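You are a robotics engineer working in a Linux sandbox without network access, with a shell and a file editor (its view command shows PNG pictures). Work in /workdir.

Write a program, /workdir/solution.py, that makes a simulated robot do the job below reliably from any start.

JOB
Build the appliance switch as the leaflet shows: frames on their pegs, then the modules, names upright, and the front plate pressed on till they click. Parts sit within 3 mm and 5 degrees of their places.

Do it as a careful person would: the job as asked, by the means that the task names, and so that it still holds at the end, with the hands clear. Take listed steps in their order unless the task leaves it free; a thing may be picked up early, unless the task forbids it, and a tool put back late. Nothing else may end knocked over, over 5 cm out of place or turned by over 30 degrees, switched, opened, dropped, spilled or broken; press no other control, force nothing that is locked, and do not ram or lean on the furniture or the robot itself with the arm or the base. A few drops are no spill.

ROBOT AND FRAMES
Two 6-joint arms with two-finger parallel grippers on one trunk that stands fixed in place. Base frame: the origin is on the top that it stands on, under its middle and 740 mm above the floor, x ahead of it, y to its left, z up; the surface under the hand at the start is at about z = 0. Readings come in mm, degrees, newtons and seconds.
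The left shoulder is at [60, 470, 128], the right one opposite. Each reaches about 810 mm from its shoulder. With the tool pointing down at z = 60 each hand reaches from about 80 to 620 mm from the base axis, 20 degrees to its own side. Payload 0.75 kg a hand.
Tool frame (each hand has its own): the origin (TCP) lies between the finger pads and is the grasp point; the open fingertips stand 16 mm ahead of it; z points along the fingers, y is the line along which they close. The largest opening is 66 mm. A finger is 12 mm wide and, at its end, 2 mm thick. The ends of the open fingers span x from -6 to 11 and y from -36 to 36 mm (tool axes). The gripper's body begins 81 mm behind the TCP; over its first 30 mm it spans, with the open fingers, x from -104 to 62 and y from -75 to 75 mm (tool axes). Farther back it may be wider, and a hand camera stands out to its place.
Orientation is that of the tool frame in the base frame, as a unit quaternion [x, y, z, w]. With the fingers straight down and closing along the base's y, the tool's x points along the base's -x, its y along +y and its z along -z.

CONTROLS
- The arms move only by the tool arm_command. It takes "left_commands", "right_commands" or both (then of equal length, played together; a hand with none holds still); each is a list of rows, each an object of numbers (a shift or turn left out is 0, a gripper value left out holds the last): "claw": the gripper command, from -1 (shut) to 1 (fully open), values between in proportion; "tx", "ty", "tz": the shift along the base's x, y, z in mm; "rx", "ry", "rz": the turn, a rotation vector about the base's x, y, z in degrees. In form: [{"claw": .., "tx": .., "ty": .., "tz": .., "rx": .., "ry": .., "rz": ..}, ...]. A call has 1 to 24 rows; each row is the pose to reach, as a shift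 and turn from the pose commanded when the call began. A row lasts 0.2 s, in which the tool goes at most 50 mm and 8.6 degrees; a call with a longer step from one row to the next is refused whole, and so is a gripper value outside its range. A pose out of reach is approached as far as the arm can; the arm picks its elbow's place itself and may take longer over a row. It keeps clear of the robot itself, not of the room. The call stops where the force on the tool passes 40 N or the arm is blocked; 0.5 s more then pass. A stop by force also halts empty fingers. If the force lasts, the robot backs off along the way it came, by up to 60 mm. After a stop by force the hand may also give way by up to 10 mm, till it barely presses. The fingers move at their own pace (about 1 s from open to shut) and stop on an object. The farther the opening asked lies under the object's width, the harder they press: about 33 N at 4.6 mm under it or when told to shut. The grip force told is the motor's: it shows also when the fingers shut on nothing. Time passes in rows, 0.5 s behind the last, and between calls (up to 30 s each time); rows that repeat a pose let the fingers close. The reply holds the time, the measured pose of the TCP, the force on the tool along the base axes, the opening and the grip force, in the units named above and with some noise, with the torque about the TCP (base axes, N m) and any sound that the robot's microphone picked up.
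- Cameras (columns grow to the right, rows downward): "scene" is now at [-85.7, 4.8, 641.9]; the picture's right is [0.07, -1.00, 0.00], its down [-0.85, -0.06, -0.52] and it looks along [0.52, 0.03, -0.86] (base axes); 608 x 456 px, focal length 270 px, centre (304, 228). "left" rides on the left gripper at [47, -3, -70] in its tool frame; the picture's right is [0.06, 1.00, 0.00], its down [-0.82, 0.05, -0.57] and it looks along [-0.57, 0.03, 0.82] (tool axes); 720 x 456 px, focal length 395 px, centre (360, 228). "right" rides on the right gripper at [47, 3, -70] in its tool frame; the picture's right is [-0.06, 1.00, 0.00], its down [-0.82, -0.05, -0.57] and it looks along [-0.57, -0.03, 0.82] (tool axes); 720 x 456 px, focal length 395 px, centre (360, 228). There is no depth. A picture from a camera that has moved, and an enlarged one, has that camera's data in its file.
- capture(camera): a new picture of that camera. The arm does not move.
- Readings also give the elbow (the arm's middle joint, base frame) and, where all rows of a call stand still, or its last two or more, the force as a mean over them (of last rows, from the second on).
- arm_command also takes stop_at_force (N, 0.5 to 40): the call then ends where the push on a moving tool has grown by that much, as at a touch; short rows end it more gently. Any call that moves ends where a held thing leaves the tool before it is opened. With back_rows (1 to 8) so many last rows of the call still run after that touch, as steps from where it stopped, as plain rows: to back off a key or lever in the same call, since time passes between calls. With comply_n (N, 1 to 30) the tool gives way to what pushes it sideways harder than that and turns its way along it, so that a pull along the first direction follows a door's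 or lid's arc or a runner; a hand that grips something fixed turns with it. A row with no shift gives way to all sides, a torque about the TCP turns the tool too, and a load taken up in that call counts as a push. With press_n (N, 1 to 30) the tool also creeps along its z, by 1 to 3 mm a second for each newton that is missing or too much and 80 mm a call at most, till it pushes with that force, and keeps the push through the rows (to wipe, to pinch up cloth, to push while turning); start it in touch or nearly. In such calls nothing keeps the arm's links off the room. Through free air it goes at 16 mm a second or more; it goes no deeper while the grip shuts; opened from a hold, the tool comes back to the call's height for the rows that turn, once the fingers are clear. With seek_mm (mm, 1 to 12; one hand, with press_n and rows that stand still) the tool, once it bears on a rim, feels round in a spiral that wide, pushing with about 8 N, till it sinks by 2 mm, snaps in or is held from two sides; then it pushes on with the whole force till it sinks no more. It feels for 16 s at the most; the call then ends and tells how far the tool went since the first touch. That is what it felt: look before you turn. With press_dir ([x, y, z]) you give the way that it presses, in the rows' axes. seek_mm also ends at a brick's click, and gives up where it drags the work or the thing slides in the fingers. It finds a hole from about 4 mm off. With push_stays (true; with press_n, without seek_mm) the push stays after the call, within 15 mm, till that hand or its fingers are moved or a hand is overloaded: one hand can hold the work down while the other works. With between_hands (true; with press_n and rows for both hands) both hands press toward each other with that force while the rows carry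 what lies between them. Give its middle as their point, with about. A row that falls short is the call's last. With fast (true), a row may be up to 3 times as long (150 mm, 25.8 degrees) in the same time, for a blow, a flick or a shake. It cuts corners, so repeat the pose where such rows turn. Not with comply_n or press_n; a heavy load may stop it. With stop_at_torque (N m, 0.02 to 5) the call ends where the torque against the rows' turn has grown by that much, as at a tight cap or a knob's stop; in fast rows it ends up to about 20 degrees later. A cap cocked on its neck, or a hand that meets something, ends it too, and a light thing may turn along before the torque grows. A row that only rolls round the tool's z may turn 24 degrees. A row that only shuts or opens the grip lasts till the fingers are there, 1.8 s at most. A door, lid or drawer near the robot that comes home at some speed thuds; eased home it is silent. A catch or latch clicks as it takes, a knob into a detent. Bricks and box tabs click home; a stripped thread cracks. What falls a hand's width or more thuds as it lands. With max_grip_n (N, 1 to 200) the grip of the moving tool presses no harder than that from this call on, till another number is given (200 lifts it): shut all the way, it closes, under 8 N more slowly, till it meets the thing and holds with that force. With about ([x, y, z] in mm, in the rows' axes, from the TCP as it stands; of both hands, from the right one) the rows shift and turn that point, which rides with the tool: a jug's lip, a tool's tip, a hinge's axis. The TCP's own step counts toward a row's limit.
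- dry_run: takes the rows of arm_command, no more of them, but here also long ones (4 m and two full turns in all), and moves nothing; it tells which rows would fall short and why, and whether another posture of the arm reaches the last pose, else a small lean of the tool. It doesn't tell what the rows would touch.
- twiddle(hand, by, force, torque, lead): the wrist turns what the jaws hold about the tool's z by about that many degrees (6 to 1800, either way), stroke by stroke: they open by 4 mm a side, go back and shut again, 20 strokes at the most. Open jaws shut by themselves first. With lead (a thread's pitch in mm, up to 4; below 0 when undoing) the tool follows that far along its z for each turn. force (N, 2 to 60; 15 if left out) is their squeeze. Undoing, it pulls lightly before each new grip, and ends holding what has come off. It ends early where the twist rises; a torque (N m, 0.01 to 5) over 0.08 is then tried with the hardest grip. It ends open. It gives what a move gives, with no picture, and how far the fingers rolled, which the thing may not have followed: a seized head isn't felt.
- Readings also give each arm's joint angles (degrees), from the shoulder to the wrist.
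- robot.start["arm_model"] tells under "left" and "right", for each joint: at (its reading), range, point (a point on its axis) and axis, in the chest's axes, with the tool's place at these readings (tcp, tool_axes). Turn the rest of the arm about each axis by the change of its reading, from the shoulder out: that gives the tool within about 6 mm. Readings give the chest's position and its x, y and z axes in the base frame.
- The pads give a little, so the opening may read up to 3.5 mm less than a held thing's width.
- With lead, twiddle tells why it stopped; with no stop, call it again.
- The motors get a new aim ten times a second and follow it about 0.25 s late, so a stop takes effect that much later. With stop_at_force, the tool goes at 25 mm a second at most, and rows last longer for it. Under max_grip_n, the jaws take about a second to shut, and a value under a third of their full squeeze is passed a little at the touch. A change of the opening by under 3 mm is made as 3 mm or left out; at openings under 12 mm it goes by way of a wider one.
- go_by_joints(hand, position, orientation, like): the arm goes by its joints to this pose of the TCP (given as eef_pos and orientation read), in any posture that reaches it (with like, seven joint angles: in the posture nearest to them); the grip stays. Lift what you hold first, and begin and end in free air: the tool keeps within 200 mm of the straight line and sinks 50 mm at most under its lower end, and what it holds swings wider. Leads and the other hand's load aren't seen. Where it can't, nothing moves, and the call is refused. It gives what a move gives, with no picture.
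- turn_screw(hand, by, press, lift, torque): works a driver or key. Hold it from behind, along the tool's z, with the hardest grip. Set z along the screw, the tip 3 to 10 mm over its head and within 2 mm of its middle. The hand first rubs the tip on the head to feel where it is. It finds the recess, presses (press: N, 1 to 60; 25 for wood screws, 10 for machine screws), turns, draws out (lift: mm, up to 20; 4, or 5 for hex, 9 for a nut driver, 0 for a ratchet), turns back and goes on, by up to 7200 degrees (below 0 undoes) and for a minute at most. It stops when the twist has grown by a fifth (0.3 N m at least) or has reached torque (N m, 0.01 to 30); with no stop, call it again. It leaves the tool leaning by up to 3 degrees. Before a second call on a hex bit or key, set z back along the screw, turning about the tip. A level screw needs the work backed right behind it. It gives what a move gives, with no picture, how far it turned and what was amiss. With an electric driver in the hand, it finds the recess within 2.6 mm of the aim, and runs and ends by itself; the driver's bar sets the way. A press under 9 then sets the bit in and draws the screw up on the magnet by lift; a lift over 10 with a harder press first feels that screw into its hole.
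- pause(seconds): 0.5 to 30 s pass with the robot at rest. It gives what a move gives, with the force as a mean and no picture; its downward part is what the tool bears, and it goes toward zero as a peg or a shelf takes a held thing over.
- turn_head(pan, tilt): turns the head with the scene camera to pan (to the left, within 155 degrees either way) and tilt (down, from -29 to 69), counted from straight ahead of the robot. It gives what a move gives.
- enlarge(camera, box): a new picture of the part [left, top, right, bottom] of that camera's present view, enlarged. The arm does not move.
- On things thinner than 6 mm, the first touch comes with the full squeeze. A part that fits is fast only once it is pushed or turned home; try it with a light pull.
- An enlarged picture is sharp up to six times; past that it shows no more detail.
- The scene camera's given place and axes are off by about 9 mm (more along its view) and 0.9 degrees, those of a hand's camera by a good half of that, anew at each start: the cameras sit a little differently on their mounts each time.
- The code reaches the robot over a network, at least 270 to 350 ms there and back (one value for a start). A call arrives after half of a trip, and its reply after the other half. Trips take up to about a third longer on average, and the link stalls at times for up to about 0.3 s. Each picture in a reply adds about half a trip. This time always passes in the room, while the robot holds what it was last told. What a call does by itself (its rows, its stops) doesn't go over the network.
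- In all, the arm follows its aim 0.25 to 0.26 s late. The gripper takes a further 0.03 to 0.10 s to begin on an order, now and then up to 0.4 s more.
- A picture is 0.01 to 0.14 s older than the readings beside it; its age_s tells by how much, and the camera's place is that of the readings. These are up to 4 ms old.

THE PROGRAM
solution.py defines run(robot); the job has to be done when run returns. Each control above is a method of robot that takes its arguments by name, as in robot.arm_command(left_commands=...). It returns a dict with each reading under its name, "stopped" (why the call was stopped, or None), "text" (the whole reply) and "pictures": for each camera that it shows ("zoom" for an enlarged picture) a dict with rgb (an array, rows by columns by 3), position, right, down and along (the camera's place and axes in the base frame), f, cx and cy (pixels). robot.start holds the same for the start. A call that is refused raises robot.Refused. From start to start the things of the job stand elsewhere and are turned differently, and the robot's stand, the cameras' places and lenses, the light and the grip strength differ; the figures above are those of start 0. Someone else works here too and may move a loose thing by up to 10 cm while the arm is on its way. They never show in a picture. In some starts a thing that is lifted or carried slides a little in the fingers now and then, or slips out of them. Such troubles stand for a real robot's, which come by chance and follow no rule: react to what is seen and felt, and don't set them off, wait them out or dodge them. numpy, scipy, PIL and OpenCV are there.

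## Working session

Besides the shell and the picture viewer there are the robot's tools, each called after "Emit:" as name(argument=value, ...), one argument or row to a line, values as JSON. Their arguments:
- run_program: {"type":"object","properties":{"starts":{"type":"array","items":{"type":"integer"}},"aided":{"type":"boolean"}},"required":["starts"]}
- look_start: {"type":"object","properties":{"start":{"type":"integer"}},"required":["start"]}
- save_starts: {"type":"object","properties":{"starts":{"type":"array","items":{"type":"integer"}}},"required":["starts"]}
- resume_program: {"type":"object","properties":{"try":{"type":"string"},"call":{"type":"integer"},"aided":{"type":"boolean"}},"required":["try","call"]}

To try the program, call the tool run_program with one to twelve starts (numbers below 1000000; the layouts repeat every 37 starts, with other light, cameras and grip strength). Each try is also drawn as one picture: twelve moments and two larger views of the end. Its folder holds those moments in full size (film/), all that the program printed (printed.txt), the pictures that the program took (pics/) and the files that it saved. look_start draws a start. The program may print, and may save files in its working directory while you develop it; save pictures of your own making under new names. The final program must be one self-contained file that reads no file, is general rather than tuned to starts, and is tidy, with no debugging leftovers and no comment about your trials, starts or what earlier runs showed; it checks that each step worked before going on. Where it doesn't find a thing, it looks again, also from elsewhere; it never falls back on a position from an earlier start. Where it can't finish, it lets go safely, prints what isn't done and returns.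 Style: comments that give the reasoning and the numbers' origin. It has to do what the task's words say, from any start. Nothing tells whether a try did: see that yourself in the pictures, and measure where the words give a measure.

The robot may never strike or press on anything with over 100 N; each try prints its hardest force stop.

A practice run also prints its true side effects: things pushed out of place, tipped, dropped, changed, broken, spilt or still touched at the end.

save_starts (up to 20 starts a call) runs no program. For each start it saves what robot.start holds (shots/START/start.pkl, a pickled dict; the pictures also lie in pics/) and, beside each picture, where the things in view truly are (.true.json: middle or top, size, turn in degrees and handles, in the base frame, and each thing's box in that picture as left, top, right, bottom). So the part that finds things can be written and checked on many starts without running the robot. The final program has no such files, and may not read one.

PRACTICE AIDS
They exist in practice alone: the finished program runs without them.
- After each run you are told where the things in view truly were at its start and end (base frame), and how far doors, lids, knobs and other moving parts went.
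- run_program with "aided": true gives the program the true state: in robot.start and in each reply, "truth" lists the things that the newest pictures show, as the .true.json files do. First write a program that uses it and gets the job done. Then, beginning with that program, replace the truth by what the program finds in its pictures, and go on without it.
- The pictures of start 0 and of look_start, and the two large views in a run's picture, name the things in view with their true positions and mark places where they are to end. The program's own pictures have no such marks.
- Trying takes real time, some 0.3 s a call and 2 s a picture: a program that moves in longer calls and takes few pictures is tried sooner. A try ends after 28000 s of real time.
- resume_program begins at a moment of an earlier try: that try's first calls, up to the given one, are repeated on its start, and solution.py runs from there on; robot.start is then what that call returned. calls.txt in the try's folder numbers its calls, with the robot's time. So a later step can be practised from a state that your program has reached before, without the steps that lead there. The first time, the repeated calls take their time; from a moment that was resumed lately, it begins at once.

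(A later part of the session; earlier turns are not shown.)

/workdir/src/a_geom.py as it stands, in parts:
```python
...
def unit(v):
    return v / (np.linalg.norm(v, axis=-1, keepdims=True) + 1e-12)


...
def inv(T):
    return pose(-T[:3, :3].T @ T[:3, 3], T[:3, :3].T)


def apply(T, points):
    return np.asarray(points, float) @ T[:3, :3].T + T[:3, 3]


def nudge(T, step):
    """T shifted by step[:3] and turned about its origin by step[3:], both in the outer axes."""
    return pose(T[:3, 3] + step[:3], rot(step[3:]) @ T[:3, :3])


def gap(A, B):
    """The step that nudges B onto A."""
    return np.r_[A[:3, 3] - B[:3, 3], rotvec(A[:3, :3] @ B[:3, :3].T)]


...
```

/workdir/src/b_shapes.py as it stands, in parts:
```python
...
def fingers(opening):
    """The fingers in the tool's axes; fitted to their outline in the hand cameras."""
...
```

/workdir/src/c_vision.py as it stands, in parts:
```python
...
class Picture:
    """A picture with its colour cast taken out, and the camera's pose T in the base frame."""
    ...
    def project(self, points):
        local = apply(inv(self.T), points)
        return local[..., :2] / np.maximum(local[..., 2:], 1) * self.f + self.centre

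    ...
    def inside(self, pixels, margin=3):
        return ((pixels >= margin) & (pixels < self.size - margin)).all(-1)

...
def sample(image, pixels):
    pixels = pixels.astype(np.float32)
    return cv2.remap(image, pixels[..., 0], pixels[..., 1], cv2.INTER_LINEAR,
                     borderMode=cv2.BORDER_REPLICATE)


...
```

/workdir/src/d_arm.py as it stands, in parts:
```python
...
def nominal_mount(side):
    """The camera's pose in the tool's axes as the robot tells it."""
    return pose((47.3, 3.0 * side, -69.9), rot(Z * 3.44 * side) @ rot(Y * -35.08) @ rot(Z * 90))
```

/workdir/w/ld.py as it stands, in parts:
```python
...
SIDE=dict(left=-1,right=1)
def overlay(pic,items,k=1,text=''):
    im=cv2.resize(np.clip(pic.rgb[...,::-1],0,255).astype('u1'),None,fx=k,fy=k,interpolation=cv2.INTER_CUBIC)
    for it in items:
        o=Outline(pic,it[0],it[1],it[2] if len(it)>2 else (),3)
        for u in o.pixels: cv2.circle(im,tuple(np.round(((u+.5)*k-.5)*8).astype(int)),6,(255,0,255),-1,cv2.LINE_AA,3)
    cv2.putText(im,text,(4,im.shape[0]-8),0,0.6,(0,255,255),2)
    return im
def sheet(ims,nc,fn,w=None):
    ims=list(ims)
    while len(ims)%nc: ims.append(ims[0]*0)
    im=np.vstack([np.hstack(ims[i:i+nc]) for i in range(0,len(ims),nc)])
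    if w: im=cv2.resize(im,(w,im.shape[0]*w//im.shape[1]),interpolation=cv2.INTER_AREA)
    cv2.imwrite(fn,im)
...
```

```bash
cd /workdir; cat src/c_vision.py src/d_arm.py
```

```text
# ---------------------------------------------------------------------------------------------
# Seeing. A shape's edges are projected into a picture and its pose is changed until they lie on
# edges of the right colours. That gives the pose relative to the camera to a few tenths of a mm.
# ---------------------------------------------------------------------------------------------

def bench_colour(rgb):
    """The bench's colour in a picture that shows mostly bench: it is the greenest large area."""
    pixels = cv2.blur(rgb, (5, 5))[::4, ::4].reshape(-1, 3).astype(float)
    pixels = pixels[pixels.sum(1) > 150]
    green = np.log(pixels[:, 1] ** 2 / (pixels[:, 0] * pixels[:, 2] + 1) + 1e-3)
    return np.median(pixels[green > np.percentile(green, 90) - 0.1], axis=0)


class Picture:
    """A picture with its colour cast taken out, and the camera's pose T in the base frame."""

    def __init__(self, data, T, bench, blockers=()):
        self.T, self.f, self.blockers = T, data["f"], list(blockers)
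        self.centre = np.array([data["cx"], data["cy"]]) - 0.5
        self.rgb = data["rgb"] * (BENCH / bench).astype(np.float32)
        self.size = np.array(self.rgb.shape[1::-1])
        self.sharp = cv2.GaussianBlur(opponent(self.rgb), (0, 0), 0.7)

    @property
    def eye(self):
        return self.T[:3, 3]

    def project(self, points):
        local = apply(inv(self.T), points)
        return local[..., :2] / np.maximum(local[..., 2:], 1) * self.f + self.centre

    def rays(self, pixels):
        pixels = np.atleast_2d(pixels)
        return np.c_[(pixels - self.centre) / self.f, np.ones(len(pixels))] @ self.T[:3, :3].T

    def on_plane(self, pixels, z):
        rays = self.rays(pixels)
        return self.eye + rays * (z - self.eye[2]) / np.minimum(rays[:, 2:], -1e-3)

    def inside(self, pixels, margin=3):
        return ((pixels >= margin) & (pixels < self.size - margin)).all(-1)

    def shows(self, points):
        """Which points lie in the picture and are not behind a finger or a held thing."""
        points = np.atleast_2d(points)
        hidden = cast(self.blockers, self.eye, points - self.eye)[0] < 1
        return self.inside(self.project(points)) & ~hidden

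    def scale(self, point):
        """Pixels to a millimetre at a point."""
        return self.f / max((point - self.eye) @ self.T[:3, 2], 20)


def sample(image, pixels):
    pixels = pixels.astype(np.float32)
    return cv2.remap(image, pixels[..., 0], pixels[..., 1], cv2.INTER_LINEAR,
                     borderMode=cv2.BORDER_REPLICATE)


class Outline:
    """Points on the visible edges of a shape at pose T, with the colour step expected at each."""

    def __init__(self, picture, shape, T, around, spacing):
        solids, eye = moved(shape, T), picture.eye
        ends = []
        for solid in solids:
            facing = (solid.normals @ eye > solid.offsets)[solid.edge_faces].sum(1)
            ends.append(solid.corners[solid.edges[facing == 1 if solid.smooth else facing > 0]])
        ends = np.concatenate(ends)
        flat = picture.project(ends)
        counts = np.clip(np.linalg.norm(flat[:, 1] - flat[:, 0], axis=1) / spacing, 1, 150)
        counts = counts.astype(int)
        share = np.concatenate([(np.arange(n) + 0.5) / n for n in counts])[:, None]
        start, along = np.repeat(ends[:, 0], counts, 0), np.repeat(ends[:, 1] - ends[:, 0], counts, 0)
        points = start + along * share
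        pixels = picture.project(points)
        tangent = unit(picture.project(points + 0.1 * unit(along)) - pixels)
        across = np.c_[-tangent[:, 1], tangent[:, 0]]

        # One ray on the edge tells whether it is hidden, one on each side what colours meet there.
        rays = picture.rays(np.vstack([pixels, pixels + 1.2 * across, pixels - 1.2 * across]))
        depth, paint, normal = cast(solids + list(around) + picture.blockers, eye, rays)
        colours = tone(paint, normal).reshape(3, -1, 3)
        step = colours[1] - colours[2]
        keep = depth[:len(points)] > (points - eye) @ picture.T[:3, 2] - 0.3
        keep &= picture.inside(pixels) & (np.linalg.norm(step, axis=1) > 35)
        if shape[0].paint != PAINTS.index("finger"):
            for side in BOTH:
                beside = picture.rays(pixels + side * 4 * across)
                keep &= cast(picture.blockers, eye, beside)[1] != PAINTS.index("finger")
        self.local = apply(inv(T), points[keep])
        self.pixels, self.across, self.step = pixels[keep], across[keep], step[keep]
        self.contrast = np.linalg.norm(self.step, axis=1)
        self.weight = np.minimum(self.contrast / 120, 1)

    def __len__(self):
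        return len(self.local)

    def likeness(self, steps, full):
        """0 to 1 for colour steps (points by tries by 3); 1 from a share `full` of the expected."""
        along = np.maximum(np.einsum("ptc,pc->pt", steps, unit(self.step)), 0)
        cosine = along / (np.linalg.norm(steps, axis=2) + 1e-6)
        return cosine ** 3 * np.minimum(along / (full * self.contrast[:, None]), 1)

    def best_shift(self, image, radius, width):
        """The shift in the picture, up to `radius` pixels, that fits best, and how well."""
        span = np.arange(0, radius + width / 2, width * 0.75)
        span = np.r_[-span[:0:-1], span]
        shifts = np.stack(np.meshgrid(span, span), -1).reshape(-1, 2)
        at, half = self.pixels[:, None] + shifts, self.across[:, None] * width
        scores = self.weight @ self.likeness(sample(image, at + half) - sample(image, at - half), .7)
        scores *= 1 - 0.08 * (shifts ** 2).sum(1) / (radius + 1) ** 2
        return shifts[scores.argmax()], scores.max() / self.weight.sum()

    def nearest_edges(self, picture, reach):
        """For each point: how far off the picture's edge lies (pixels), and how like it is."""
        offsets = np.arange(-reach - 1.5, reach + 1.6, 0.5)
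        line = self.pixels[:, None] + self.across[:, None] * offsets[:, None]
        aside = self.across[:, None, ::-1] * (1, -1)
        profile = sum(sample(picture.sharp, line + k * aside) for k in (-1, 0, 1)) / 3
        steps, offsets = profile[:, 4:] - profile[:, :-4], offsets[2:-2]
        rise = np.einsum("ptc,pc->pt", steps, unit(self.step))
        like = self.likeness(steps, 0.16)[:, 1:-1]
        like *= (rise[:, 1:-1] >= rise[:, 2:]) & (rise[:, 1:-1] >= rise[:, :-2])
        merit = like * np.sqrt(np.abs(rise[:, 1:-1])) * np.exp(-(offsets[1:-1] / reach) ** 2 * .6)
        i, j = np.arange(len(like)), merit.argmax(1)
        a, b, c = rise[i, j], rise[i, j + 1], rise[i, j + 2]
        peak = np.clip((a - c) / np.minimum(a - 2 * b + c, -1e-6), -1, 1)
        return offsets[j + 1] + peak / 4, like[i, j]


class Match:
    """A fitted pose T, the share of the outline that was found, and the pose's covariance."""

    def __init__(self, T, score=0.0, points=0, spread=None):
        self.T, self.score, self.points, self.spread = T, score, points, spread


def slide(picture, T, shift):
    """T moved square to the view so that its picture shifts by so many pixels."""
    return shifted(T, picture.T[:3, :2] @ shift / picture.scale(T[:3, 3]))


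def refine(picture, shape, guess, sigma, around=(), start=None, reaches=(7, 5, 3.5, 2.5, 2)):
    """Robust least squares on the edges; sigma (mm, degrees) tells how sure the guess is."""
    prior = np.diag(1 / np.square(np.asarray(sigma, float)))
    T = guess if start is None else start
    for reach in reaches:
        outline = Outline(picture, shape, T, around, 5)
        if len(outline) < 12:
            return Match(T)
        offsets, like = outline.nearest_edges(picture, reach)
        points = apply(T, outline.local)
        slopes = np.array([((picture.project(apply(nudge(T, 0.01 * e), outline.local))
                             - outline.pixels) * outline.across).sum(1) for e in np.eye(6)]).T * 100
        # Neighbouring points err alike, so some 60 of them are all that counts.
        trust = outline.weight * like * min(1, 60 / len(points)) / (reach / 5) ** 2
        step = np.zeros(6)
        for softness in (reach, reach / 2, reach / 3, reach / 4, reach / 4):
            weights = trust / (1 + ((offsets - slopes @ step) / softness) ** 2) ** 2
            information = slopes.T @ (slopes * weights[:, None]) + prior
            step = np.linalg.solve(information,
                                   slopes.T @ (weights * offsets) + prior @ gap(guess, T))
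        T = nudge(T, step)
    found = like * np.exp(-((offsets - slopes @ step) / 1.5) ** 2)
    score = outline.weight @ found / outline.weight.sum()
    return Match(T, score, len(outline), np.linalg.inv(information))


def search(picture, shape, guesses, radius, sigma, around=(), tries=3):
    """The best match near any of the guesses, each of which may be `radius` mm off."""
    scale = picture.scale(guesses[0][:3, 3])
    width = max(2.0, radius * scale / 9)
    image = cv2.GaussianBlur(picture.sharp, (0, 0), width / 2)
    rough = []
    for guess in guesses:
        outline = Outline(picture, shape, guess, around, max(5, 3 * scale))
        if len(outline) >= 12:
            shift, score = outline.best_shift(image, radius * scale, width)
            rough.append((score, guess, slide(picture, guess, shift)))
    rough.sort(key=lambda entry: -entry[0])
    matches = [refine(picture, shape, guess, sigma, around, start)
               for _, guess, start in rough[:tries]]
    return max(matches, key=lambda match: match.score, default=Match(guesses[0]))


# ---------------------------------------------------------------------------------------------
# The arms' geometry, from robot.start["arm_model"]: shoulder, 306 mm upper arm, 300 mm forearm and
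# a wrist whose three axes meet 199.7 mm behind the TCP. The left arm mirrors the right.
# ---------------------------------------------------------------------------------------------

LINKS = np.array([[0, 0, 0], [59.5, 0, 300], [0, 0, 200], [0, 0, 100], [0, 0, 104.7], [0, 0, 95]])
HAND_LENGTH = 199.7
DOWN = np.diag([-1.0, 1.0, -1.0])
TIP = np.array([4.0, 0.0, 16.0])    # midway between the fingertips, in the tool's axes


def shoulder(side):
    return np.array([60.0, -470.0 * side, 128.0])


def chain(side, q):
    """The tool's pose, and each joint's axis and a point on it; side is 1 for the right arm."""
    p, R, axes, points = shoulder(side), np.eye(3), [], []
    for value, axis, link in zip(q, (Z * side, Y, Y, Z * side, Y, Z * side), LINKS):
        axes.append(R @ axis)
        points.append(p)
        R = R @ rot(axis * value)
        p = p + R @ link
    return pose(p, R), np.array(axes), np.array(points)


def joints_for(side, T):
    """The elbow-up joint angles for a tool pose, or None where it is out of reach."""
    wrist = T[:3, 3] - HAND_LENGTH * T[:3, 2] - shoulder(side)
    upper, crook = norm(LINKS[1]), heading(LINKS[1, ::-2])
    cosine = (wrist @ wrist - upper ** 2 - 300 ** 2) / (600 * upper)
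    if abs(cosine) > 1:
        return None
    bend = np.arccos(cosine)
    lift = (heading((wrist[2], norm(wrist[:2]))) - crook
            - heading((upper + 300 * cosine, 300 * np.sin(bend))))
    waist, elbow = heading(wrist), np.degrees(bend) + crook
    M = (rot(Z * waist) @ rot(Y * (lift + elbow))).T @ T[:3, :3]
    return np.array([side * waist, lift, elbow, side * heading(M[:2, 2]), angle(M[:, 2], Z),
                     side * heading((-M[2, 0], M[2, 1]))])


def jacobian(side, q, point):
    """How a point of the hand shifts (mm) and the hand turns for a degree of each joint."""
    _, axes, points = chain(side, q)
    return np.vstack([np.radians(np.cross(axes, point - points)).T, axes.T])


def leverage(side, q):
    """Gravity's pull on each joint, as metres of lever times the share of the mass beyond it."""
    T, axes, points = chain(side, q)
    masses = ((T[:3, 3] - 110 * T[:3, 2], 1.0, 6), (points[3], 0.8, 3), (points[2], 0.7, 2))
    pull = np.zeros(6)
    for place, mass, joints in masses:
        pull[:joints] += mass * (np.cross(place - points, -Z) * axes).sum(1)[:joints] / 1000
    return pull


def attitude(yaw, lean=0.0):
    """Fingers down, turned by yaw; a positive lean swings the camera's view toward straight down."""
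    return rot(Z * yaw) @ DOWN @ rot(Y * lean)


def nominal_mount(side):
    """The camera's pose in the tool's axes as the robot tells it."""
    return pose((47.3, 3.0 * side, -69.9), rot(Z * 3.44 * side) @ rot(Y * -35.08) @ rot(Z * 90))
```

```bash
cd /workdir; cat w/ld.py w/explib.py w/fing.py w/show.py
```

```text
import glob,pickle,sys,time,json
for f in sorted(glob.glob('/workdir/src/[a-y]_*.py')): exec(compile(open(f).read(),f,'exec'))
np.set_printoptions(precision=2,suppress=True,linewidth=200)
SIDE=dict(left=-1,right=1)
def overlay(pic,items,k=1,text=''):
    im=cv2.resize(np.clip(pic.rgb[...,::-1],0,255).astype('u1'),None,fx=k,fy=k,interpolation=cv2.INTER_CUBIC)
    for it in items:
        o=Outline(pic,it[0],it[1],it[2] if len(it)>2 else (),3)
        for u in o.pixels: cv2.circle(im,tuple(np.round(((u+.5)*k-.5)*8).astype(int)),6,(255,0,255),-1,cv2.LINE_AA,3)
    cv2.putText(im,text,(4,im.shape[0]-8),0,0.6,(0,255,255),2)
    return im
def sheet(ims,nc,fn,w=None):
    ims=list(ims)
    while len(ims)%nc: ims.append(ims[0]*0)
    im=np.vstack([np.hstack(ims[i:i+nc]) for i in range(0,len(ims),nc)])
    if w: im=cv2.resize(im,(w,im.shape[0]*w//im.shape[1]),interpolation=cv2.INTER_AREA)
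    cv2.imwrite(fn,im)
def readpose(r,h): return pose(r[h+'_eef_pos'],Rotation.from_quat(r[h+'_orientation']).as_matrix())
import numpy as np, pickle
from scipy.spatial.transform import Rotation as Rot
np.set_printoptions(precision=2,suppress=True,linewidth=200)
DOWN=np.diag([-1.,1,-1])
def ori(yaw,tilt=0):
    # tilt>0 swings the camera's view toward straight down
    return Rot.from_euler('z',yaw,degrees=True).as_matrix()@DOWN@Rot.from_euler('y',tilt,degrees=True).as_matrix()
def rows(d, rv=(0,0,0), n=None, claw=None):
    d=np.array(d,float); rv=np.array(rv,float)
    n=n or int(max(np.ceil(np.linalg.norm(d)/35),np.ceil(np.linalg.norm(rv)/8),1))
    out=[]
    for i in range(1,n+1):
        r=dict(zip(("tx","ty","tz","rx","ry","rz"),map(float,np.r_[d,rv]*i/n)))
        if claw is not None: r["claw"]=claw
        out.append(r)
    return out
class X:
    def __init__(s,robot): s.robot=robot; s.r=robot.start; s.log=[]; s.model=robot.start.get('arm_model')
    def pose(s,h): return np.array(s.r[h+'_eef_pos']),Rot.from_quat(s.r[h+'_orientation']).as_matrix()
    def cmd(s,h,rw,**k):
        s.r=s.robot.arm_command(**{h+'_commands':rw},**k)
        if s.r['stopped']: print('STOP',s.r['stopped'])
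        return s.r
    def go(s,h,p,R,it=2,claw=None):
        for i in range(it):
            p0,R0=s.pose(h)
            s.cmd(h,rows(np.array(p)-p0,Rot.from_matrix(R@R0.T).as_rotvec(degrees=True),claw=claw))
    def view(s,h,target,dist,yaw,tilt,up=12,it=1):
        R=ori(yaw,tilt); a=np.radians(35-up)
        p=np.array(target)-R@(np.array([47,0,-70])+dist*np.array([-np.sin(a),0,np.cos(a)]))
        s.go(h,p,R,it)
    def pic(s,cam,tag,box=None):
        r=s.robot.capture(camera=cam) if box is None else s.robot.enlarge(camera=cam,box=box)
        p=list(r['pictures'].values())[0]
        s.log.append(dict(tag=tag,cam=cam,pic=p,truth=r.get('truth'),r={k:v for k,v in s.r.items() if k not in('pictures','arm_model')}))
        return p
    def save(s): pickle.dump(dict(log=s.log,model=s.model),open('log.pkl','wb'))
exec(open('/workdir/w/vis0.py').read())
from scipy.optimize import least_squares
D=pickle.load(open('runs/005_start1/log.pkl','rb'))['log']
items=[]
for s in range(37):
    d=pickle.load(open(f'shots/{s}/start.pkl','rb'))
    for h in('left','right'):
        p=Pic(d['pictures'][h]); items.append((p,h,66,len(items),inv(pose(d[h+'_eef_pos'],Rotation.from_quat(d[h+'_orientation']).as_matrix()))@p.T))
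for h in('left','right'):
    M=np.array([i[4] for i in items if i[1]==h]); print(h,M[:,:3,3].mean(0),M[:,:3,3].std(0)); np.set_printoptions(precision=4); print(Rotation.from_matrix(M[:,:3,:3]).mean().as_matrix().T); np.set_printoptions(precision=2)
NOM={h:pose(np.mean([i[4][:3,3] for i in items if i[1]==h],0),Rotation.from_matrix([i[4][:3,:3] for i in items if i[1]==h]).mean().as_matrix()) for h in('left','right')}
for i in(25,26,27): items.append((Pic(D[i]['pic']),'right',D[i]['r']['right_opening'],3,None))
# three silhouette lines per finger
def lines(x,o):
    xa,ya,xb,yb,yo,x1,y1,x2,y2,zt=x; out=[]
    for s in(-1,1):
        A=np.array([xa,s*(o/2+ya),zt]);B=np.array([xb,s*(o/2+yb),zt]);Ao=np.array([xa,s*(o/2+yo),zt])
        out+=[(A,B,s*1,8,.2,.85),(Ao,np.array([x1,s*(o/2+y1),-20]),-s,24,.06,1),(B,np.array([x2,s*(o/2+y2),-20]),s,24,.06,1)]
    P=np.vstack([a+(b-a)*np.linspace(t0,t1,n)[:,None] for a,b,_,n,t0,t1 in out]); Tn=np.vstack([np.tile(unit(b-a)*sg,(n,1)) for a,b,sg,n,_,_ in out]); return P,Tn
x=np.array([5,0,-6,0,1.5,14,13,-14,0.,16])
def geo(x,it,e):
    T=inv(nudge(NOM[it[1]],e)); P,Tn=lines(x,it[2]); uv=it[0].proj(apply(T,P)); t=unit(it[0].proj(apply(T,P+.1*Tn))-uv); return uv,np.c_[-t[:,1],t[:,0]]
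E=np.zeros((74,6))
def lum(p,uv): return np.log(p.at(uv).sum(-1)+30)
for j,it in enumerate(items[:74]):
    uv,n=geo(x,it,E[j]); g=np.stack(np.meshgrid(np.arange(-50,51,3),np.arange(-50,51,3)),-1).reshape(-1,2)
    sh=[]
    for half in(slice(0,56),slice(56,None)):
        q=uv[half][None]+g[:,None]; sc=np.clip(lum(it[0],q+n[half]*6)-lum(it[0],q-n[half]*6),-.8,.8); w=np.r_[np.ones(8)*3,np.ones(48)]; sh.append(g[(sc@w).argmax()])
    tgt=uv+np.repeat(sh,56,0); E[j]=least_squares(lambda e:np.r_[(geo(x,it,e)[0]-tgt)[np.r_[0:8,56:64]].ravel()/3,e/[4,4,4,.5,.5,.5]],E[j]).x
for L in(20,14,8,5,3,3):
    obs=[]
    for it in items:
        uv,n=geo(x,it,E[it[3]]); k=np.arange(-L,L+.1,.5); I=it[0].at(uv[:,None]+n[:,None]*k[:,None]).sum(-1); g=I[:,2:]-I[:,:-2]; g2=g/(I[:,:-2]+60); j=g2.argmax(1); i=np.arange(len(j))
        loc=np.clip(j[:,None]+np.arange(-2,3),0,g.shape[1]-1); gw=np.maximum(g[i[:,None],loc],0)**2+1e-6; d=(k[1:-1][loc]*gw).sum(1)/gw.sum(1)
        obs.append((uv+n*d[:,None],n,(g2[i,j]>.08)&(uv[:,0]>3)&(uv[:,0]<716)&(uv[:,1]<452)))
    def r1(x,it,o,e): return ((geo(x,it,e)[0]-o[0])*o[1]).sum(1)*o[2]
    for _ in range(3):
        H=np.diag(np.r_[np.ones(9)*.01,1e4,np.tile(1/np.array([3,3,3,.35,.35,.35])**2,74)]); b=-H@np.r_[np.zeros(10),E.ravel()]; rr=[]
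        for it,o in zip(items,obs):
            e=E[it[3]]; r=r1(x,it,o,e); J=np.array([(r1(x+d[:10]*1e-3,it,o,e+d[10:]*1e-3)-r)*1e3 for d in np.eye(16)]).T; w=1/(1+(r/(L/4))**2)*(3/L)**2; ix=np.r_[0:10,10+6*it[3]:16+6*it[3]]
            H[np.ix_(ix,ix)]+=J.T@(J*w[:,None]); b[ix]-=J.T@(w*r); rr.append(np.median(abs(r)))
        d=np.linalg.solve(H,b); x=x+d[:10]; E+=d[10:].reshape(-1,6)
    print(L,np.median(rr),np.max(rr),x)
print(E[::2].mean(0),E[::2].std(0)); print(E[1::2].mean(0),E[1::2].std(0)); print(abs(E).max(0)); print(np.round(rr,2))
ims=[]
for it in [items[i] for i in(0,1,8,75)]:
    im=it[0].rgb[...,::-1].copy()
    for u in geo(x,it,E[it[3]])[0]: cv2.circle(im,tuple(np.round(u).astype(int)),1,(255,0,255),-1)
    ims.append(im)
cv2.imwrite('w/a.png',np.vstack([np.hstack(ims[:2]),np.hstack(ims[2:])]))
pickle.dump(E,open('w/E.pkl','wb'))
import sys,pickle,cv2,numpy as np
L=pickle.load(open(sys.argv[1],'rb'))['log']
idx=eval(sys.argv[2]); nc=int(sys.argv[3]) if len(sys.argv)>3 else 3
ims=[]
for i in idx:
    im=cv2.resize(L[i]['pic']['rgb'][...,::-1].copy(),(660,418),interpolation=cv2.INTER_AREA); cv2.putText(im,f"{i} {L[i]['tag']}",(4,18),0,0.6,(0,0,255),2); ims.append(im)
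while len(ims)%nc: ims.append(ims[0]*0)
cv2.imwrite(sys.argv[4] if len(sys.argv)>4 else 'w/a.png',np.vstack([np.hstack(ims[i:i+nc]) for i in range(0,len(ims),nc)]))
```

```bash
cd /workdir; python3 w/show.py runs/005_start1/log.pkl 'range(0,12)' 3 w/a.png; python3 w/show.py runs/005_start1/log.pkl 'range(12,24)' 3 w/b.png; ls start0/pics; cat shots/0/pics/000_scene.true.json | head -c 2500
```

```text
000_left.json
000_left.png
000_right.json
000_right.png
000_scene.json
000_scene.png
{"time_s": 0.0, "things": [{"name": "grid frame", "centre": [153.0, 73.0, 4.0], "size": [132.0, 52.0, 8.0], "yaw": -92.0, "tilt": 0, "foot_top_z": [0.0, 8.0], "box": [254, 265, 311, 291]}, {"name": "grid frame", "centre": [376.0, 179.0, 12.0], "size": [132.0, 52.0, 8.0], "yaw": -93.0, "tilt": 0, "foot_top_z": [8.0, 16.0], "box": [229, 190, 279, 211]}, {"name": "red switch module", "centre": [445.0, -231.0, 20.0], "size": [24.0, 45.0, 39.0], "yaw": -48.0, "tilt": 0, "foot_top_z": [0.0, 39.0], "box": [389, 179, 407, 196]}, {"name": "fuse module", "centre": [153.0, -220.0, 18.0], "size": [24.0, 45.0, 37.0], "yaw": -103.0, "tilt": 0, "foot_top_z": [0.0, 37.0], "box": [398, 273, 414, 294]}, {"name": "black switch module", "centre": [352.0, -193.0, 20.0], "size": [24.0, 45.0, 39.0], "yaw": -92.0, "tilt": 0, "foot_top_z": [0.0, 39.0], "box": [382, 205, 394, 222]}, {"name": "fuse module", "centre": [311.0, -260.0, 18.0], "size": [24.0, 45.0, 37.0], "yaw": -48.0, "tilt": 0, "foot_top_z": [0.0, 37.0], "box": [404, 218, 424, 237]}, {"name": "blue switch module", "centre": [454.0, -378.0, 20.0], "size": [24.0, 45.0, 39.0], "yaw": -98.0, "tilt": 0, "foot_top_z": [0.0, 39.0], "box": [442, 179, 455, 197]}, {"name": "fuse module", "centre": [297.0, -326.0, 18.0], "size": [24.0, 45.0, 37.0], "yaw": -82.0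, "tilt": 0, "foot_top_z": [0.0, 37.0], "box": [432, 225, 449, 243]}, {"name": "green switch module", "centre": [453.0, -288.0, 20.0], "size": [24.0, 45.0, 39.0], "yaw": -80.0, "tilt": 0, "foot_top_z": [0.0, 39.0], "box": [410, 178, 425, 195]}, {"name": "fuse module", "centre": [261.0, -399.0, 18.0], "size": [24.0, 45.0, 37.0], "yaw": -78.0, "tilt": 0, "foot_top_z": [0.0, 37.0], "box": [462, 238, 483, 257]}, {"name": "brass front plate", "centre": [281.0, 399.0, 8.0], "size": [146.0, 146.0, 15.0], "yaw": 30.0, "tilt": 0, "foot_top_z": [0.0, 15.0], "box": [136, 195, 204, 259]}, {"name": "grid switch leaflet", "centre": [587.0, 53.0, 133.0], "size": [420.0, 193.0, 265.0], "yaw": -79.0, "tilt": 0, "foot_top_z": [0.0, 265.0], "box": [217, 54, 381, 181]}]}
```

View /workdir/w/a.png

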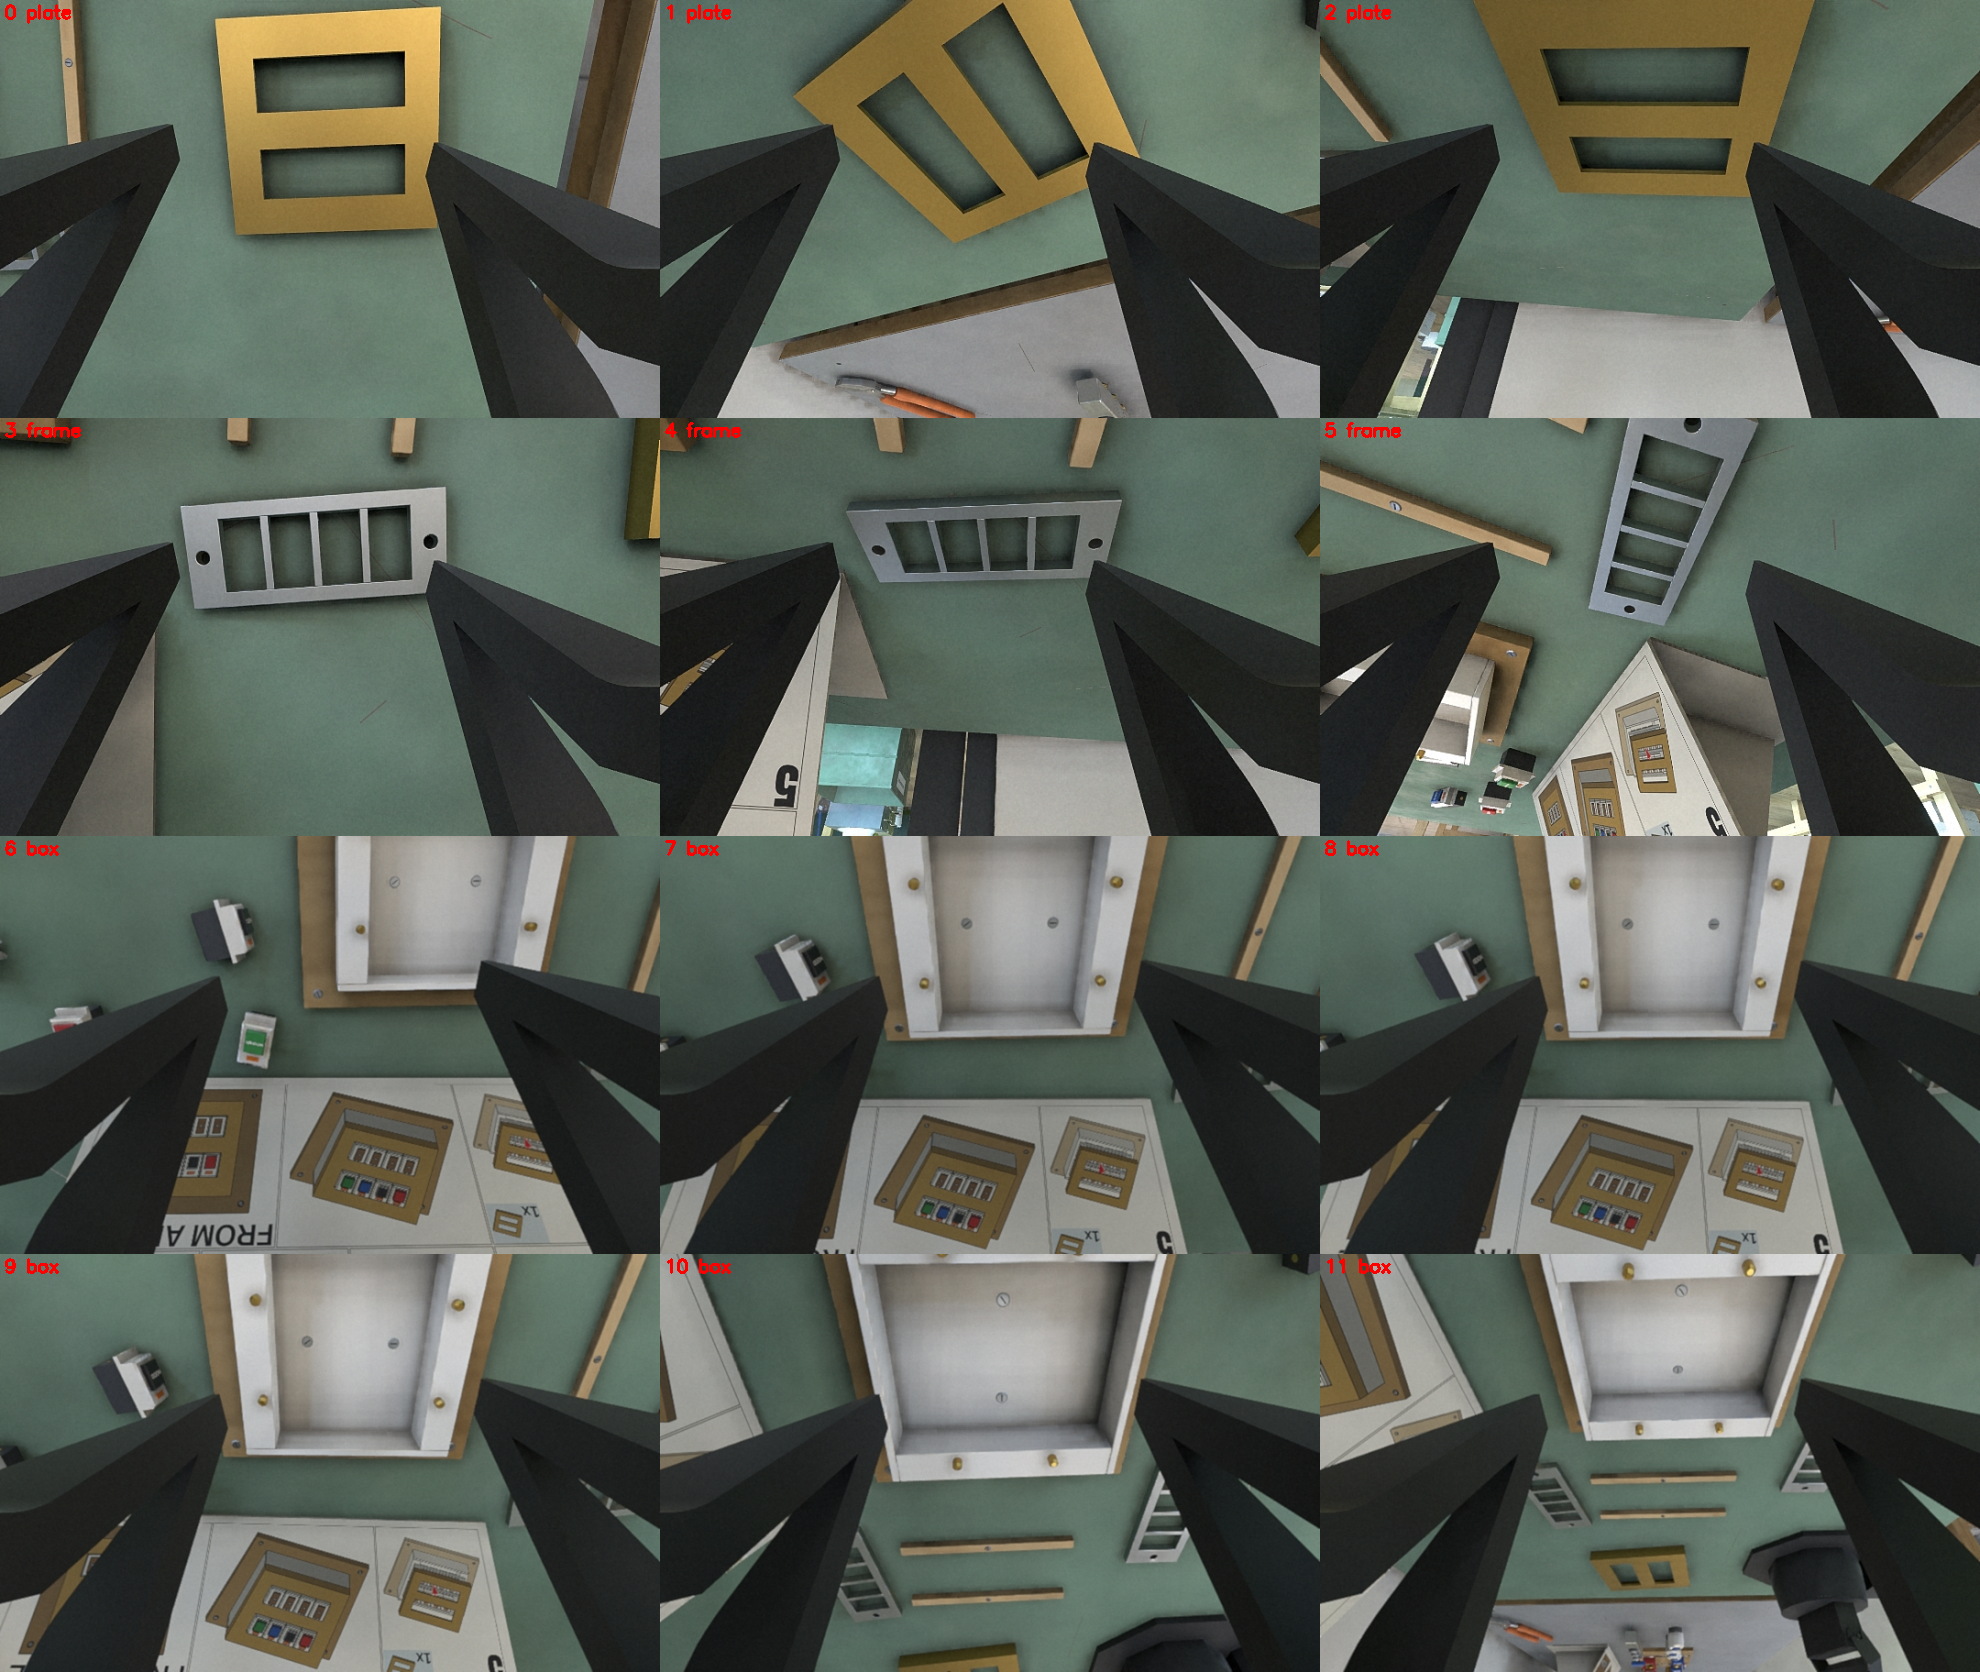

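View /workdir/start0/pics/000_scene.png

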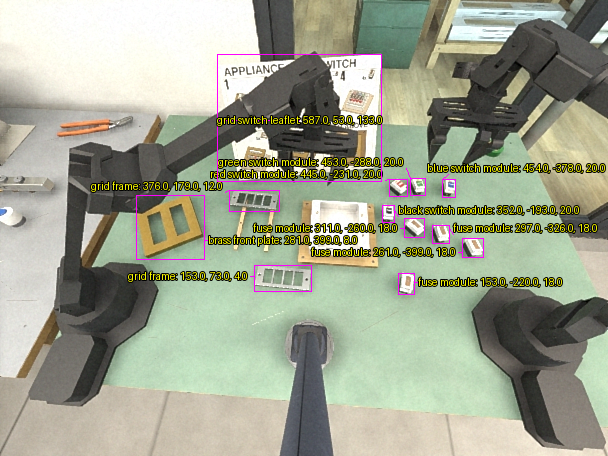

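```bash
cd /workdir; cat >> src/c_vision.py <<'EOF'


def find_mount(side, data, opening):
    """The camera's true pose in the tool's axes, from three outline edges of each open finger.

    The pose that the robot tells is off by some 5 mm, more than any fit here allows.
    """
    points, ways = [], []
    for s in BOTH:
        front, rear, outer, flank, back = np.array(
            [(8.87, 0, 16), (-0.93, 0, 16), (8.87, 2.07, 16), (16.31, 16.94, -20),
             (-13.77, 3.44, -20)]) * (1, s, 1) + Y * s * opening / 2
        for a, b, sense, share in ((front, rear, s, np.linspace(0.2, 0.85, 8)),
                                   (outer, flank, -s, np.linspace(0.06, 1, 24)),
                                   (rear, back, s, np.linspace(0.06, 1, 24))):
            points.append(a + (b - a) * share[:, None])
            ways.append(np.tile(sense * unit(b - a), (len(share), 1)))
    points, ways = np.vstack(points), np.vstack(ways)
    picture = Picture(data, nominal_mount(side), BENCH)
    light = data["rgb"].sum(2).astype(np.float32)
    tips = np.arange(len(points)) % 56 < 8

    def outline(error):
        picture.T = nudge(nominal_mount(side), error)
        pixels = picture.project(points)
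        tangent = unit(picture.project(points + 0.1 * ways) - pixels)
        return pixels, np.c_[-tangent[:, 1], tangent[:, 0]]

    # First each finger by itself, as the shift that puts dark inside its edges and light outside.
    pixels, across = outline(np.zeros(6))
    shifts = np.mgrid[-51:52:3, -51:52:3].reshape(2, -1).T
    dark, bright = (sample(light, (pixels + 6 * s * across)[:, None] + shifts) + 30 for s in BOTH)
    steps = np.clip(np.log(bright / dark), -0.8, 0.8) * (1 + 2 * tips)[:, None]
    seen = pixels + np.repeat(shifts[steps.reshape(2, 56, -1).sum(1).argmax(1)], 56, 0)
    sigma = np.array([4, 4, 5, 0.35, 0.35, 0.35])
    error = least_squares(lambda e: np.r_[(outline(e)[0] - seen)[tips].ravel() / 3, e / sigma],
                          np.zeros(6)).x
    for reach in (20, 14, 8, 5, 3, 3):
        pixels, across = outline(error)
        offsets = np.arange(-reach, reach + 0.1, 0.5)
        profile = sample(light, pixels[:, None] + across[:, None] * offsets[:, None])
        rise = profile[:, 2:] - profile[:, :-2]
        ratio = rise / (profile[:, :-2] + 60)
        near = np.abs(np.arange(rise.shape[1]) - ratio.argmax(1)[:, None]) <= 2
        weights = near * np.maximum(rise, 0) ** 2 + 1e-6
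        seen = pixels + across * (weights @ offsets[1:-1] / weights.sum(1))[:, None]
        good = (ratio.max(1) > 0.08) & picture.inside(pixels)

        def misfit(e):
            off = ((outline(e)[0] - seen) * across).sum(1)[good] * 4 / reach
            return np.r_[np.sign(off) * np.sqrt(np.log1p(off ** 2)), e / sigma]
        error = least_squares(misfit, error, max_nfev=8).x
    return nudge(nominal_mount(side), error), np.mean(np.abs(misfit(error)[:-6]) < 1) * good.mean()
EOF
sed -i 's/^from scipy.spatial.transform import Rotation/from scipy.optimize import least_squares\nfrom scipy.spatial.transform import Rotation/' src/a_geom.py
cat > w/t1.py <<'EOF'
exec(open('/workdir/w/ld.py').read())
E=pickle.load(open('w/E.pkl','rb')); out=[];M={}
t=time.time()
for s in range(37):
    d=pickle.load(open(f'shots/{s}/start.pkl','rb'))
    for k,h in enumerate(('left','right')):
        m,sc=find_mount(SIDE[h],d['pictures'][h],d[h+'_opening']); M[s,h]=m
        ref=nudge(nominal_mount(SIDE[h]),E[2*s+k])
        out.append(np.r_[apply(inv(m),TIP)-apply(inv(ref),TIP),gap(m,ref)[3:],sc])
out=np.array(out); print((time.time()-t)/74); print(out.mean(0),out.std(0),abs(out).max(0),np.sort(out[:,-1])[:8])
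D=pickle.load(open('runs/005_start1/log.pkl','rb'))['log']
r=D[7]['r']; print({k:v for k,v in r.items() if k!='truth'}); print({k:v for k,v in D[7]['pic'].items() if k!='rgb'})
EOF
python3 w/t1.py; cat solution.py; cat w/sid.py
```

```text
0.09519547385138434
[ 0.01 -0.07  0.1   0.01  0.02  0.01  0.96] [0.24 0.49 0.86 0.07 0.04 0.25 0.04] [1.79 1.59 5.29 0.42 0.29 2.06 1.  ] [0.82 0.82 0.85 0.88 0.91 0.91 0.92 0.92]
{'stopped': None, 'text': "t: 25.9\nleft_eef_pos: [281.5, 400.5, 255.1]\nleft_orientation: [-0.003, 1.0, 0.003, 0.005]\nleft_wrist_force: [5.1, -3.0, 3.2]\nleft_wrist_torque: [0.04, 0.0, -0.03]\nleft_opening: 66.0\nleft_grasp_force: 0.0\nleft_joint angles: [17.8, -24.1, 0.0, 108.6, -0.4, 95.0, 18.1]\nleft_elbow: [-4.9, 490.9, 425.9]\nright_eef_pos: [273.5, 22.3, 198.0]\nright_orientation: [-0.004, 1.0, -0.002, -0.03]\nright_wrist_force: [-3.2, -7.0, -1.3]\nright_wrist_torque: [0.13, -0.03, 0.12]\nright_opening: 66.0\nright_grasp_force: 0.0\nright_joint angles: [65.4, 50.1, 0.0, 15.9, 3.3, 115.7, 66.4]\nright_elbow: [171.9, -226.0, 274.8]\nright hand out of reach, approached as far as the arm can: row 4 (row 4: the arm is stretched; short by 31.0 mm and 3.0 degrees)\nright joints allow a turn about the tool's z of: [100.0, -240.0]\nchest position: [-0.1, 0.0, 128.0]\nchest axes: [[1.0, 0.0, 0.0], [0.0, 1.0, 0.0], [0.0, 0.0, 1.0]]\nhead pan, tilt: [8.4, 61.7]", 't': 25.9, 'left_eef_pos': [281.5, 400.5, 255.1], 'left_orientation': [-0.003, 1.0, 0.003, 0.005], 'left_wrist_force': [5.1, -3.0, 3.2], 'left_wrist_torque': [0.04, 0.0, -0.03], 'left_opening': 66.0, 'left_grasp_force': 0.0, 'left_joint angles': [17.8, -24.1, 0.0, 108.6, -0.4, 95.0, 18.1], 'left_elbow': [-4.9, 490.9, 425.9], 'right_eef_pos': [273.5, 22.3, 198.0], 'right_orientation': [-0.004, 1.0, -0.002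, -0.03], 'right_wrist_force': [-3.2, -7.0, -1.3], 'right_wrist_torque': [0.13, -0.03, 0.12], 'right_opening': 66.0, 'right_grasp_force': 0.0, 'right_joint angles': [65.4, 50.1, 0.0, 15.9, 3.3, 115.7, 66.4], 'right_elbow': [171.9, -226.0, 274.8], 'right hand out of reach, approached as far as the arm can': 'row 4 (row 4: the arm is stretched; short by 31.0 mm and 3.0 degrees)', "right joints allow a turn about the tool's z of": [100.0, -240.0], 'chest position': [-0.1, 0.0, 128.0], 'chest axes': [[1.0, 0.0, 0.0], [0.0, 1.0, 0.0], [0.0, 0.0, 1.0]], 'head pan, tilt': [8.4, 61.7]}
{'position': array([231.2,  24.7, 269.7]), 'right': array([ 0.05,  1.  , -0.01]), 'down': array([ 0.85, -0.04,  0.53]), 'along': array([ 0.53, -0.03, -0.85]), 'f': 395.2, 'cx': 360.0, 'cy': 228.0, 'age_s': 0.035}
import numpy as np, pickle
from scipy.spatial.transform import Rotation as Rot
np.set_printoptions(precision=2,suppress=True,linewidth=200)
DOWN=np.diag([-1.,1,-1])
def ori(yaw,tilt=0):
    # tilt>0 swings the camera's view toward straight down
    return Rot.from_euler('z',yaw,degrees=True).as_matrix()@DOWN@Rot.from_euler('y',tilt,degrees=True).as_matrix()
def rows(d, rv=(0,0,0), n=None, claw=None):
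    d=np.array(d,float); rv=np.array(rv,float)
    n=n or int(max(np.ceil(np.linalg.norm(d)/35),np.ceil(np.linalg.norm(rv)/8),1))
    out=[]
    for i in range(1,n+1):
        r=dict(zip(("tx","ty","tz","rx","ry","rz"),map(float,np.r_[d,rv]*i/n)))
        if claw is not None: r["claw"]=claw
        out.append(r)
    return out
class X:
    def __init__(s,robot): s.robot=robot; s.r=robot.start; s.log=[]; s.model=robot.start.get('arm_model')
    def pose(s,h): return np.array(s.r[h+'_eef_pos']),Rot.from_quat(s.r[h+'_orientation']).as_matrix()
    def cmd(s,h,rw,**k):
        s.r=s.robot.arm_command(**{h+'_commands':rw},**k)
        if s.r['stopped']: print('STOP',s.r['stopped'])
        return s.r
    def go(s,h,p,R,it=2,claw=None):
        for i in range(it):
            p0,R0=s.pose(h)
            s.cmd(h,rows(np.array(p)-p0,Rot.from_matrix(R@R0.T).as_rotvec(degrees=True),claw=claw))
    def view(s,h,target,dist,yaw,tilt,up=12,it=1):
        R=ori(yaw,tilt); a=np.radians(35-up)
        p=np.array(target)-R@(np.array([47,0,-70])+dist*np.array([-np.sin(a),0,np.cos(a)]))
        s.go(h,p,R,it)
    def pic(s,cam,tag,box=None):
        r=s.robot.capture(camera=cam) if box is None else s.robot.enlarge(camera=cam,box=box)
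        p=list(r['pictures'].values())[0]
        s.log.append(dict(tag=tag,cam=cam,pic=p,truth=r.get('truth'),r={k:v for k,v in s.r.items() if k not in('pictures','arm_model')}))
        return p
    def save(s): pickle.dump(dict(log=s.log,model=s.model),open('log.pkl','wb'))
import numpy as np
from scipy.spatial.transform import Rotation as Rot
def rx(a):
    c,s=np.cos(np.radians(a)),np.sin(np.radians(a)); return np.array([[1,0,0],[0,c,-s],[0,s,c]])
def ry(a):
    c,s=np.cos(np.radians(a)),np.sin(np.radians(a)); return np.array([[c,0,s],[0,1,0],[-s,0,c]])
def rz(a):
    c,s=np.cos(np.radians(a)),np.sin(np.radians(a)); return np.array([[c,-s,0],[s,c,0],[0,0,1]])
SIDE={'left':-1,'right':1}
def chain(h,q):
    s=SIDE[h]; p=np.array([60.,-470*s,128]); R=np.eye(3); ax=[];pt=[]
    for a,kind,link in zip(q,'zyyzyz',([0,0,0],[59.5,0,300],[0,0,200],[0,0,100],[0,0,104.7],[0,0,95])):
        ax.append(R[:,2]*s if kind=='z' else R[:,1]); pt.append(p)
        R=R@(rz(s*a) if kind=='z' else ry(a)); p=p+R@link
    return p,R,np.array(ax),np.array(pt)
def fk(h,q): return chain(h,q)[:2]
def jac(h,q):
    p,R,ax,pt=chain(h,q); return np.vstack([np.cross(ax,p-pt).T,ax.T])
def ik(h,p,R):
    s=SIDE[h]; w=np.array(p)-199.7*R[:,2]-[60,-470*s,128]
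    a1=np.degrees(np.arctan2(w[1],w[0])); r=np.hypot(w[0],w[1]); d=np.hypot(r,w[2]); L1=np.hypot(59.5,300); off=np.degrees(np.arctan2(59.5,300))
    c=(d*d-L1*L1-300**2)/(2*L1*300)
    if abs(c)>1: return None
    b=np.arccos(c); q2=np.degrees(np.arctan2(r,w[2])-np.arctan2(300*np.sin(b),L1+300*np.cos(b)))-off; q3=np.degrees(b)+off
    M=(rz(a1)@ry(q2+q3)).T@R
    return np.array([s*a1,q2,q3,s*np.degrees(np.arctan2(M[1,2],M[0,2])),np.degrees(np.arccos(np.clip(M[2,2],-1,1))),s*np.degrees(np.arctan2(M[2,1],-M[2,0]))])
def run(robot):
    x=X(robot); h='right'; log=[]
    for p,R in (([300,-20,130],ori(90,15)),([250,-250,120],ori(90,0))):
        r=robot.go_by_joints(hand=h,position=p,orientation=list(map(float,Rot.from_matrix(R).as_quat())))
        print(r['text'][:100], r[h+'_eef_pos'],r[h+'_joint angles'])
        q=ik(h,p,R); print(q)
        def step(dq,tag,n=1):
            nonlocal q
            p0,R0=fk(h,q); q=q+dq; p1,R1=fk(h,q)
            r=x.cmd(h,rows(p1-p0,Rot.from_matrix(R1@R0.T).as_rotvec(degrees=True))*n)
            log.append((tag,q.copy(),{k:v for k,v in r.items() if k not in('pictures','truth')}))
        for j in range(6):
            for st in [1]*6+[-1]*12+[1]*10:
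                step(np.eye(6)[j]*st*(0.25 if j<3 else 0.4),j)
        for i in range(3): step(np.zeros(6),'still',5)
        rng=np.random.default_rng(0)
        for i in range(30): step(rng.normal(size=6)*0.7-(q-ik(h,p,R))*0.3,'rand',3)
    pickle.dump(log,open('sysid.pkl','wb'))
import pickle,sys; sys.path.insert(0,'w')
from kin import *
np.set_printoptions(precision=2,suppress=True,linewidth=200,sign=' ',floatmode='fixed')
L=pickle.load(open('runs/006_start1/sysid.pkl','rb'));h='right'
for i,(tag,q,r) in list(enumerate(L))[201:]:
    if tag in(3,5) or (tag=="rand" and i%3): continue
    qm=ik(h,r[h+'_eef_pos'],Rot.from_quat(r[h+'_orientation']).as_matrix()); qj=np.delete(r[h+'_joint angles'],2)
    J=jac(h,qm); tau=J.T@np.r_[np.array(r[h+'_wrist_force'])/1000,r[h+'_wrist_torque']]
    if isinstance(tag,int): print(tag,f'{q[tag]:.2f} {qm[tag]:.2f} e {qm[tag]-q[tag]:.2f} tau {tau[tag]:.2f}', (qm-q)[:3] if tag<3 else '')
    else: print(tag,q-L[i-1][1],qm-q,tau)
```

```bash
cd /workdir; cat >> w/t1.py <<'EOF'
o=np.argsort(-np.abs(out[:,:3]).sum(1))[:6]; ims=[]
for i in o:
    s,h=i//2,('left','right')[i%2]; print(s,h,out[i],E[i])
    d=pickle.load(open(f'shots/{s}/start.pkl','rb')); p=Picture(d['pictures'][h],M[s,h],BENCH)
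    ims.append(overlay(p,[(fingers(66),np.eye(4))],text=f'{s}{h}'))
sheet(ims,3,'w/a.png')
EOF
sed -i '/^r=D\[7\]/d' w/t1.py; python3 w/t1.py
```

```text
0.09364005037256189
[ 0.01 -0.07  0.1   0.01  0.02  0.01  0.96] [0.24 0.49 0.86 0.07 0.04 0.25 0.04] [1.79 1.59 5.29 0.42 0.29 2.06 1.  ] [0.82 0.82 0.85 0.88 0.91 0.91 0.92 0.92]
26 left [ 1.79  1.59 -5.29  0.02 -0.07 -0.54  0.82] [-9.49 -2.86  8.06  0.03  0.11  0.42]
26 right [-0.93 -1.07  1.25  0.42  0.29  2.06  0.82] [-0.97 -5.52  0.13  0.29  0.    0.09]
31 left [-0.03 -0.57  0.95 -0.01  0.02 -0.02  0.96] [ 2.76  0.23 -6.92 -0.56  0.21  0.29]
6 left [-0.02 -0.56  0.89 -0.04 -0.01 -0.04  0.98] [-1.93  1.38  0.99  0.21 -0.09 -1.1 ]
35 left [-0.02 -0.55  0.88 -0.03  0.02 -0.04  0.97] [ 0.13 -2.81  1.1  -0.49 -0.02 -0.15]
4 left [-0.03 -0.56  0.86  0.04  0.01  0.    0.91] [-6.18  3.68  7.44 -0.12 -0.11  0.09]
```

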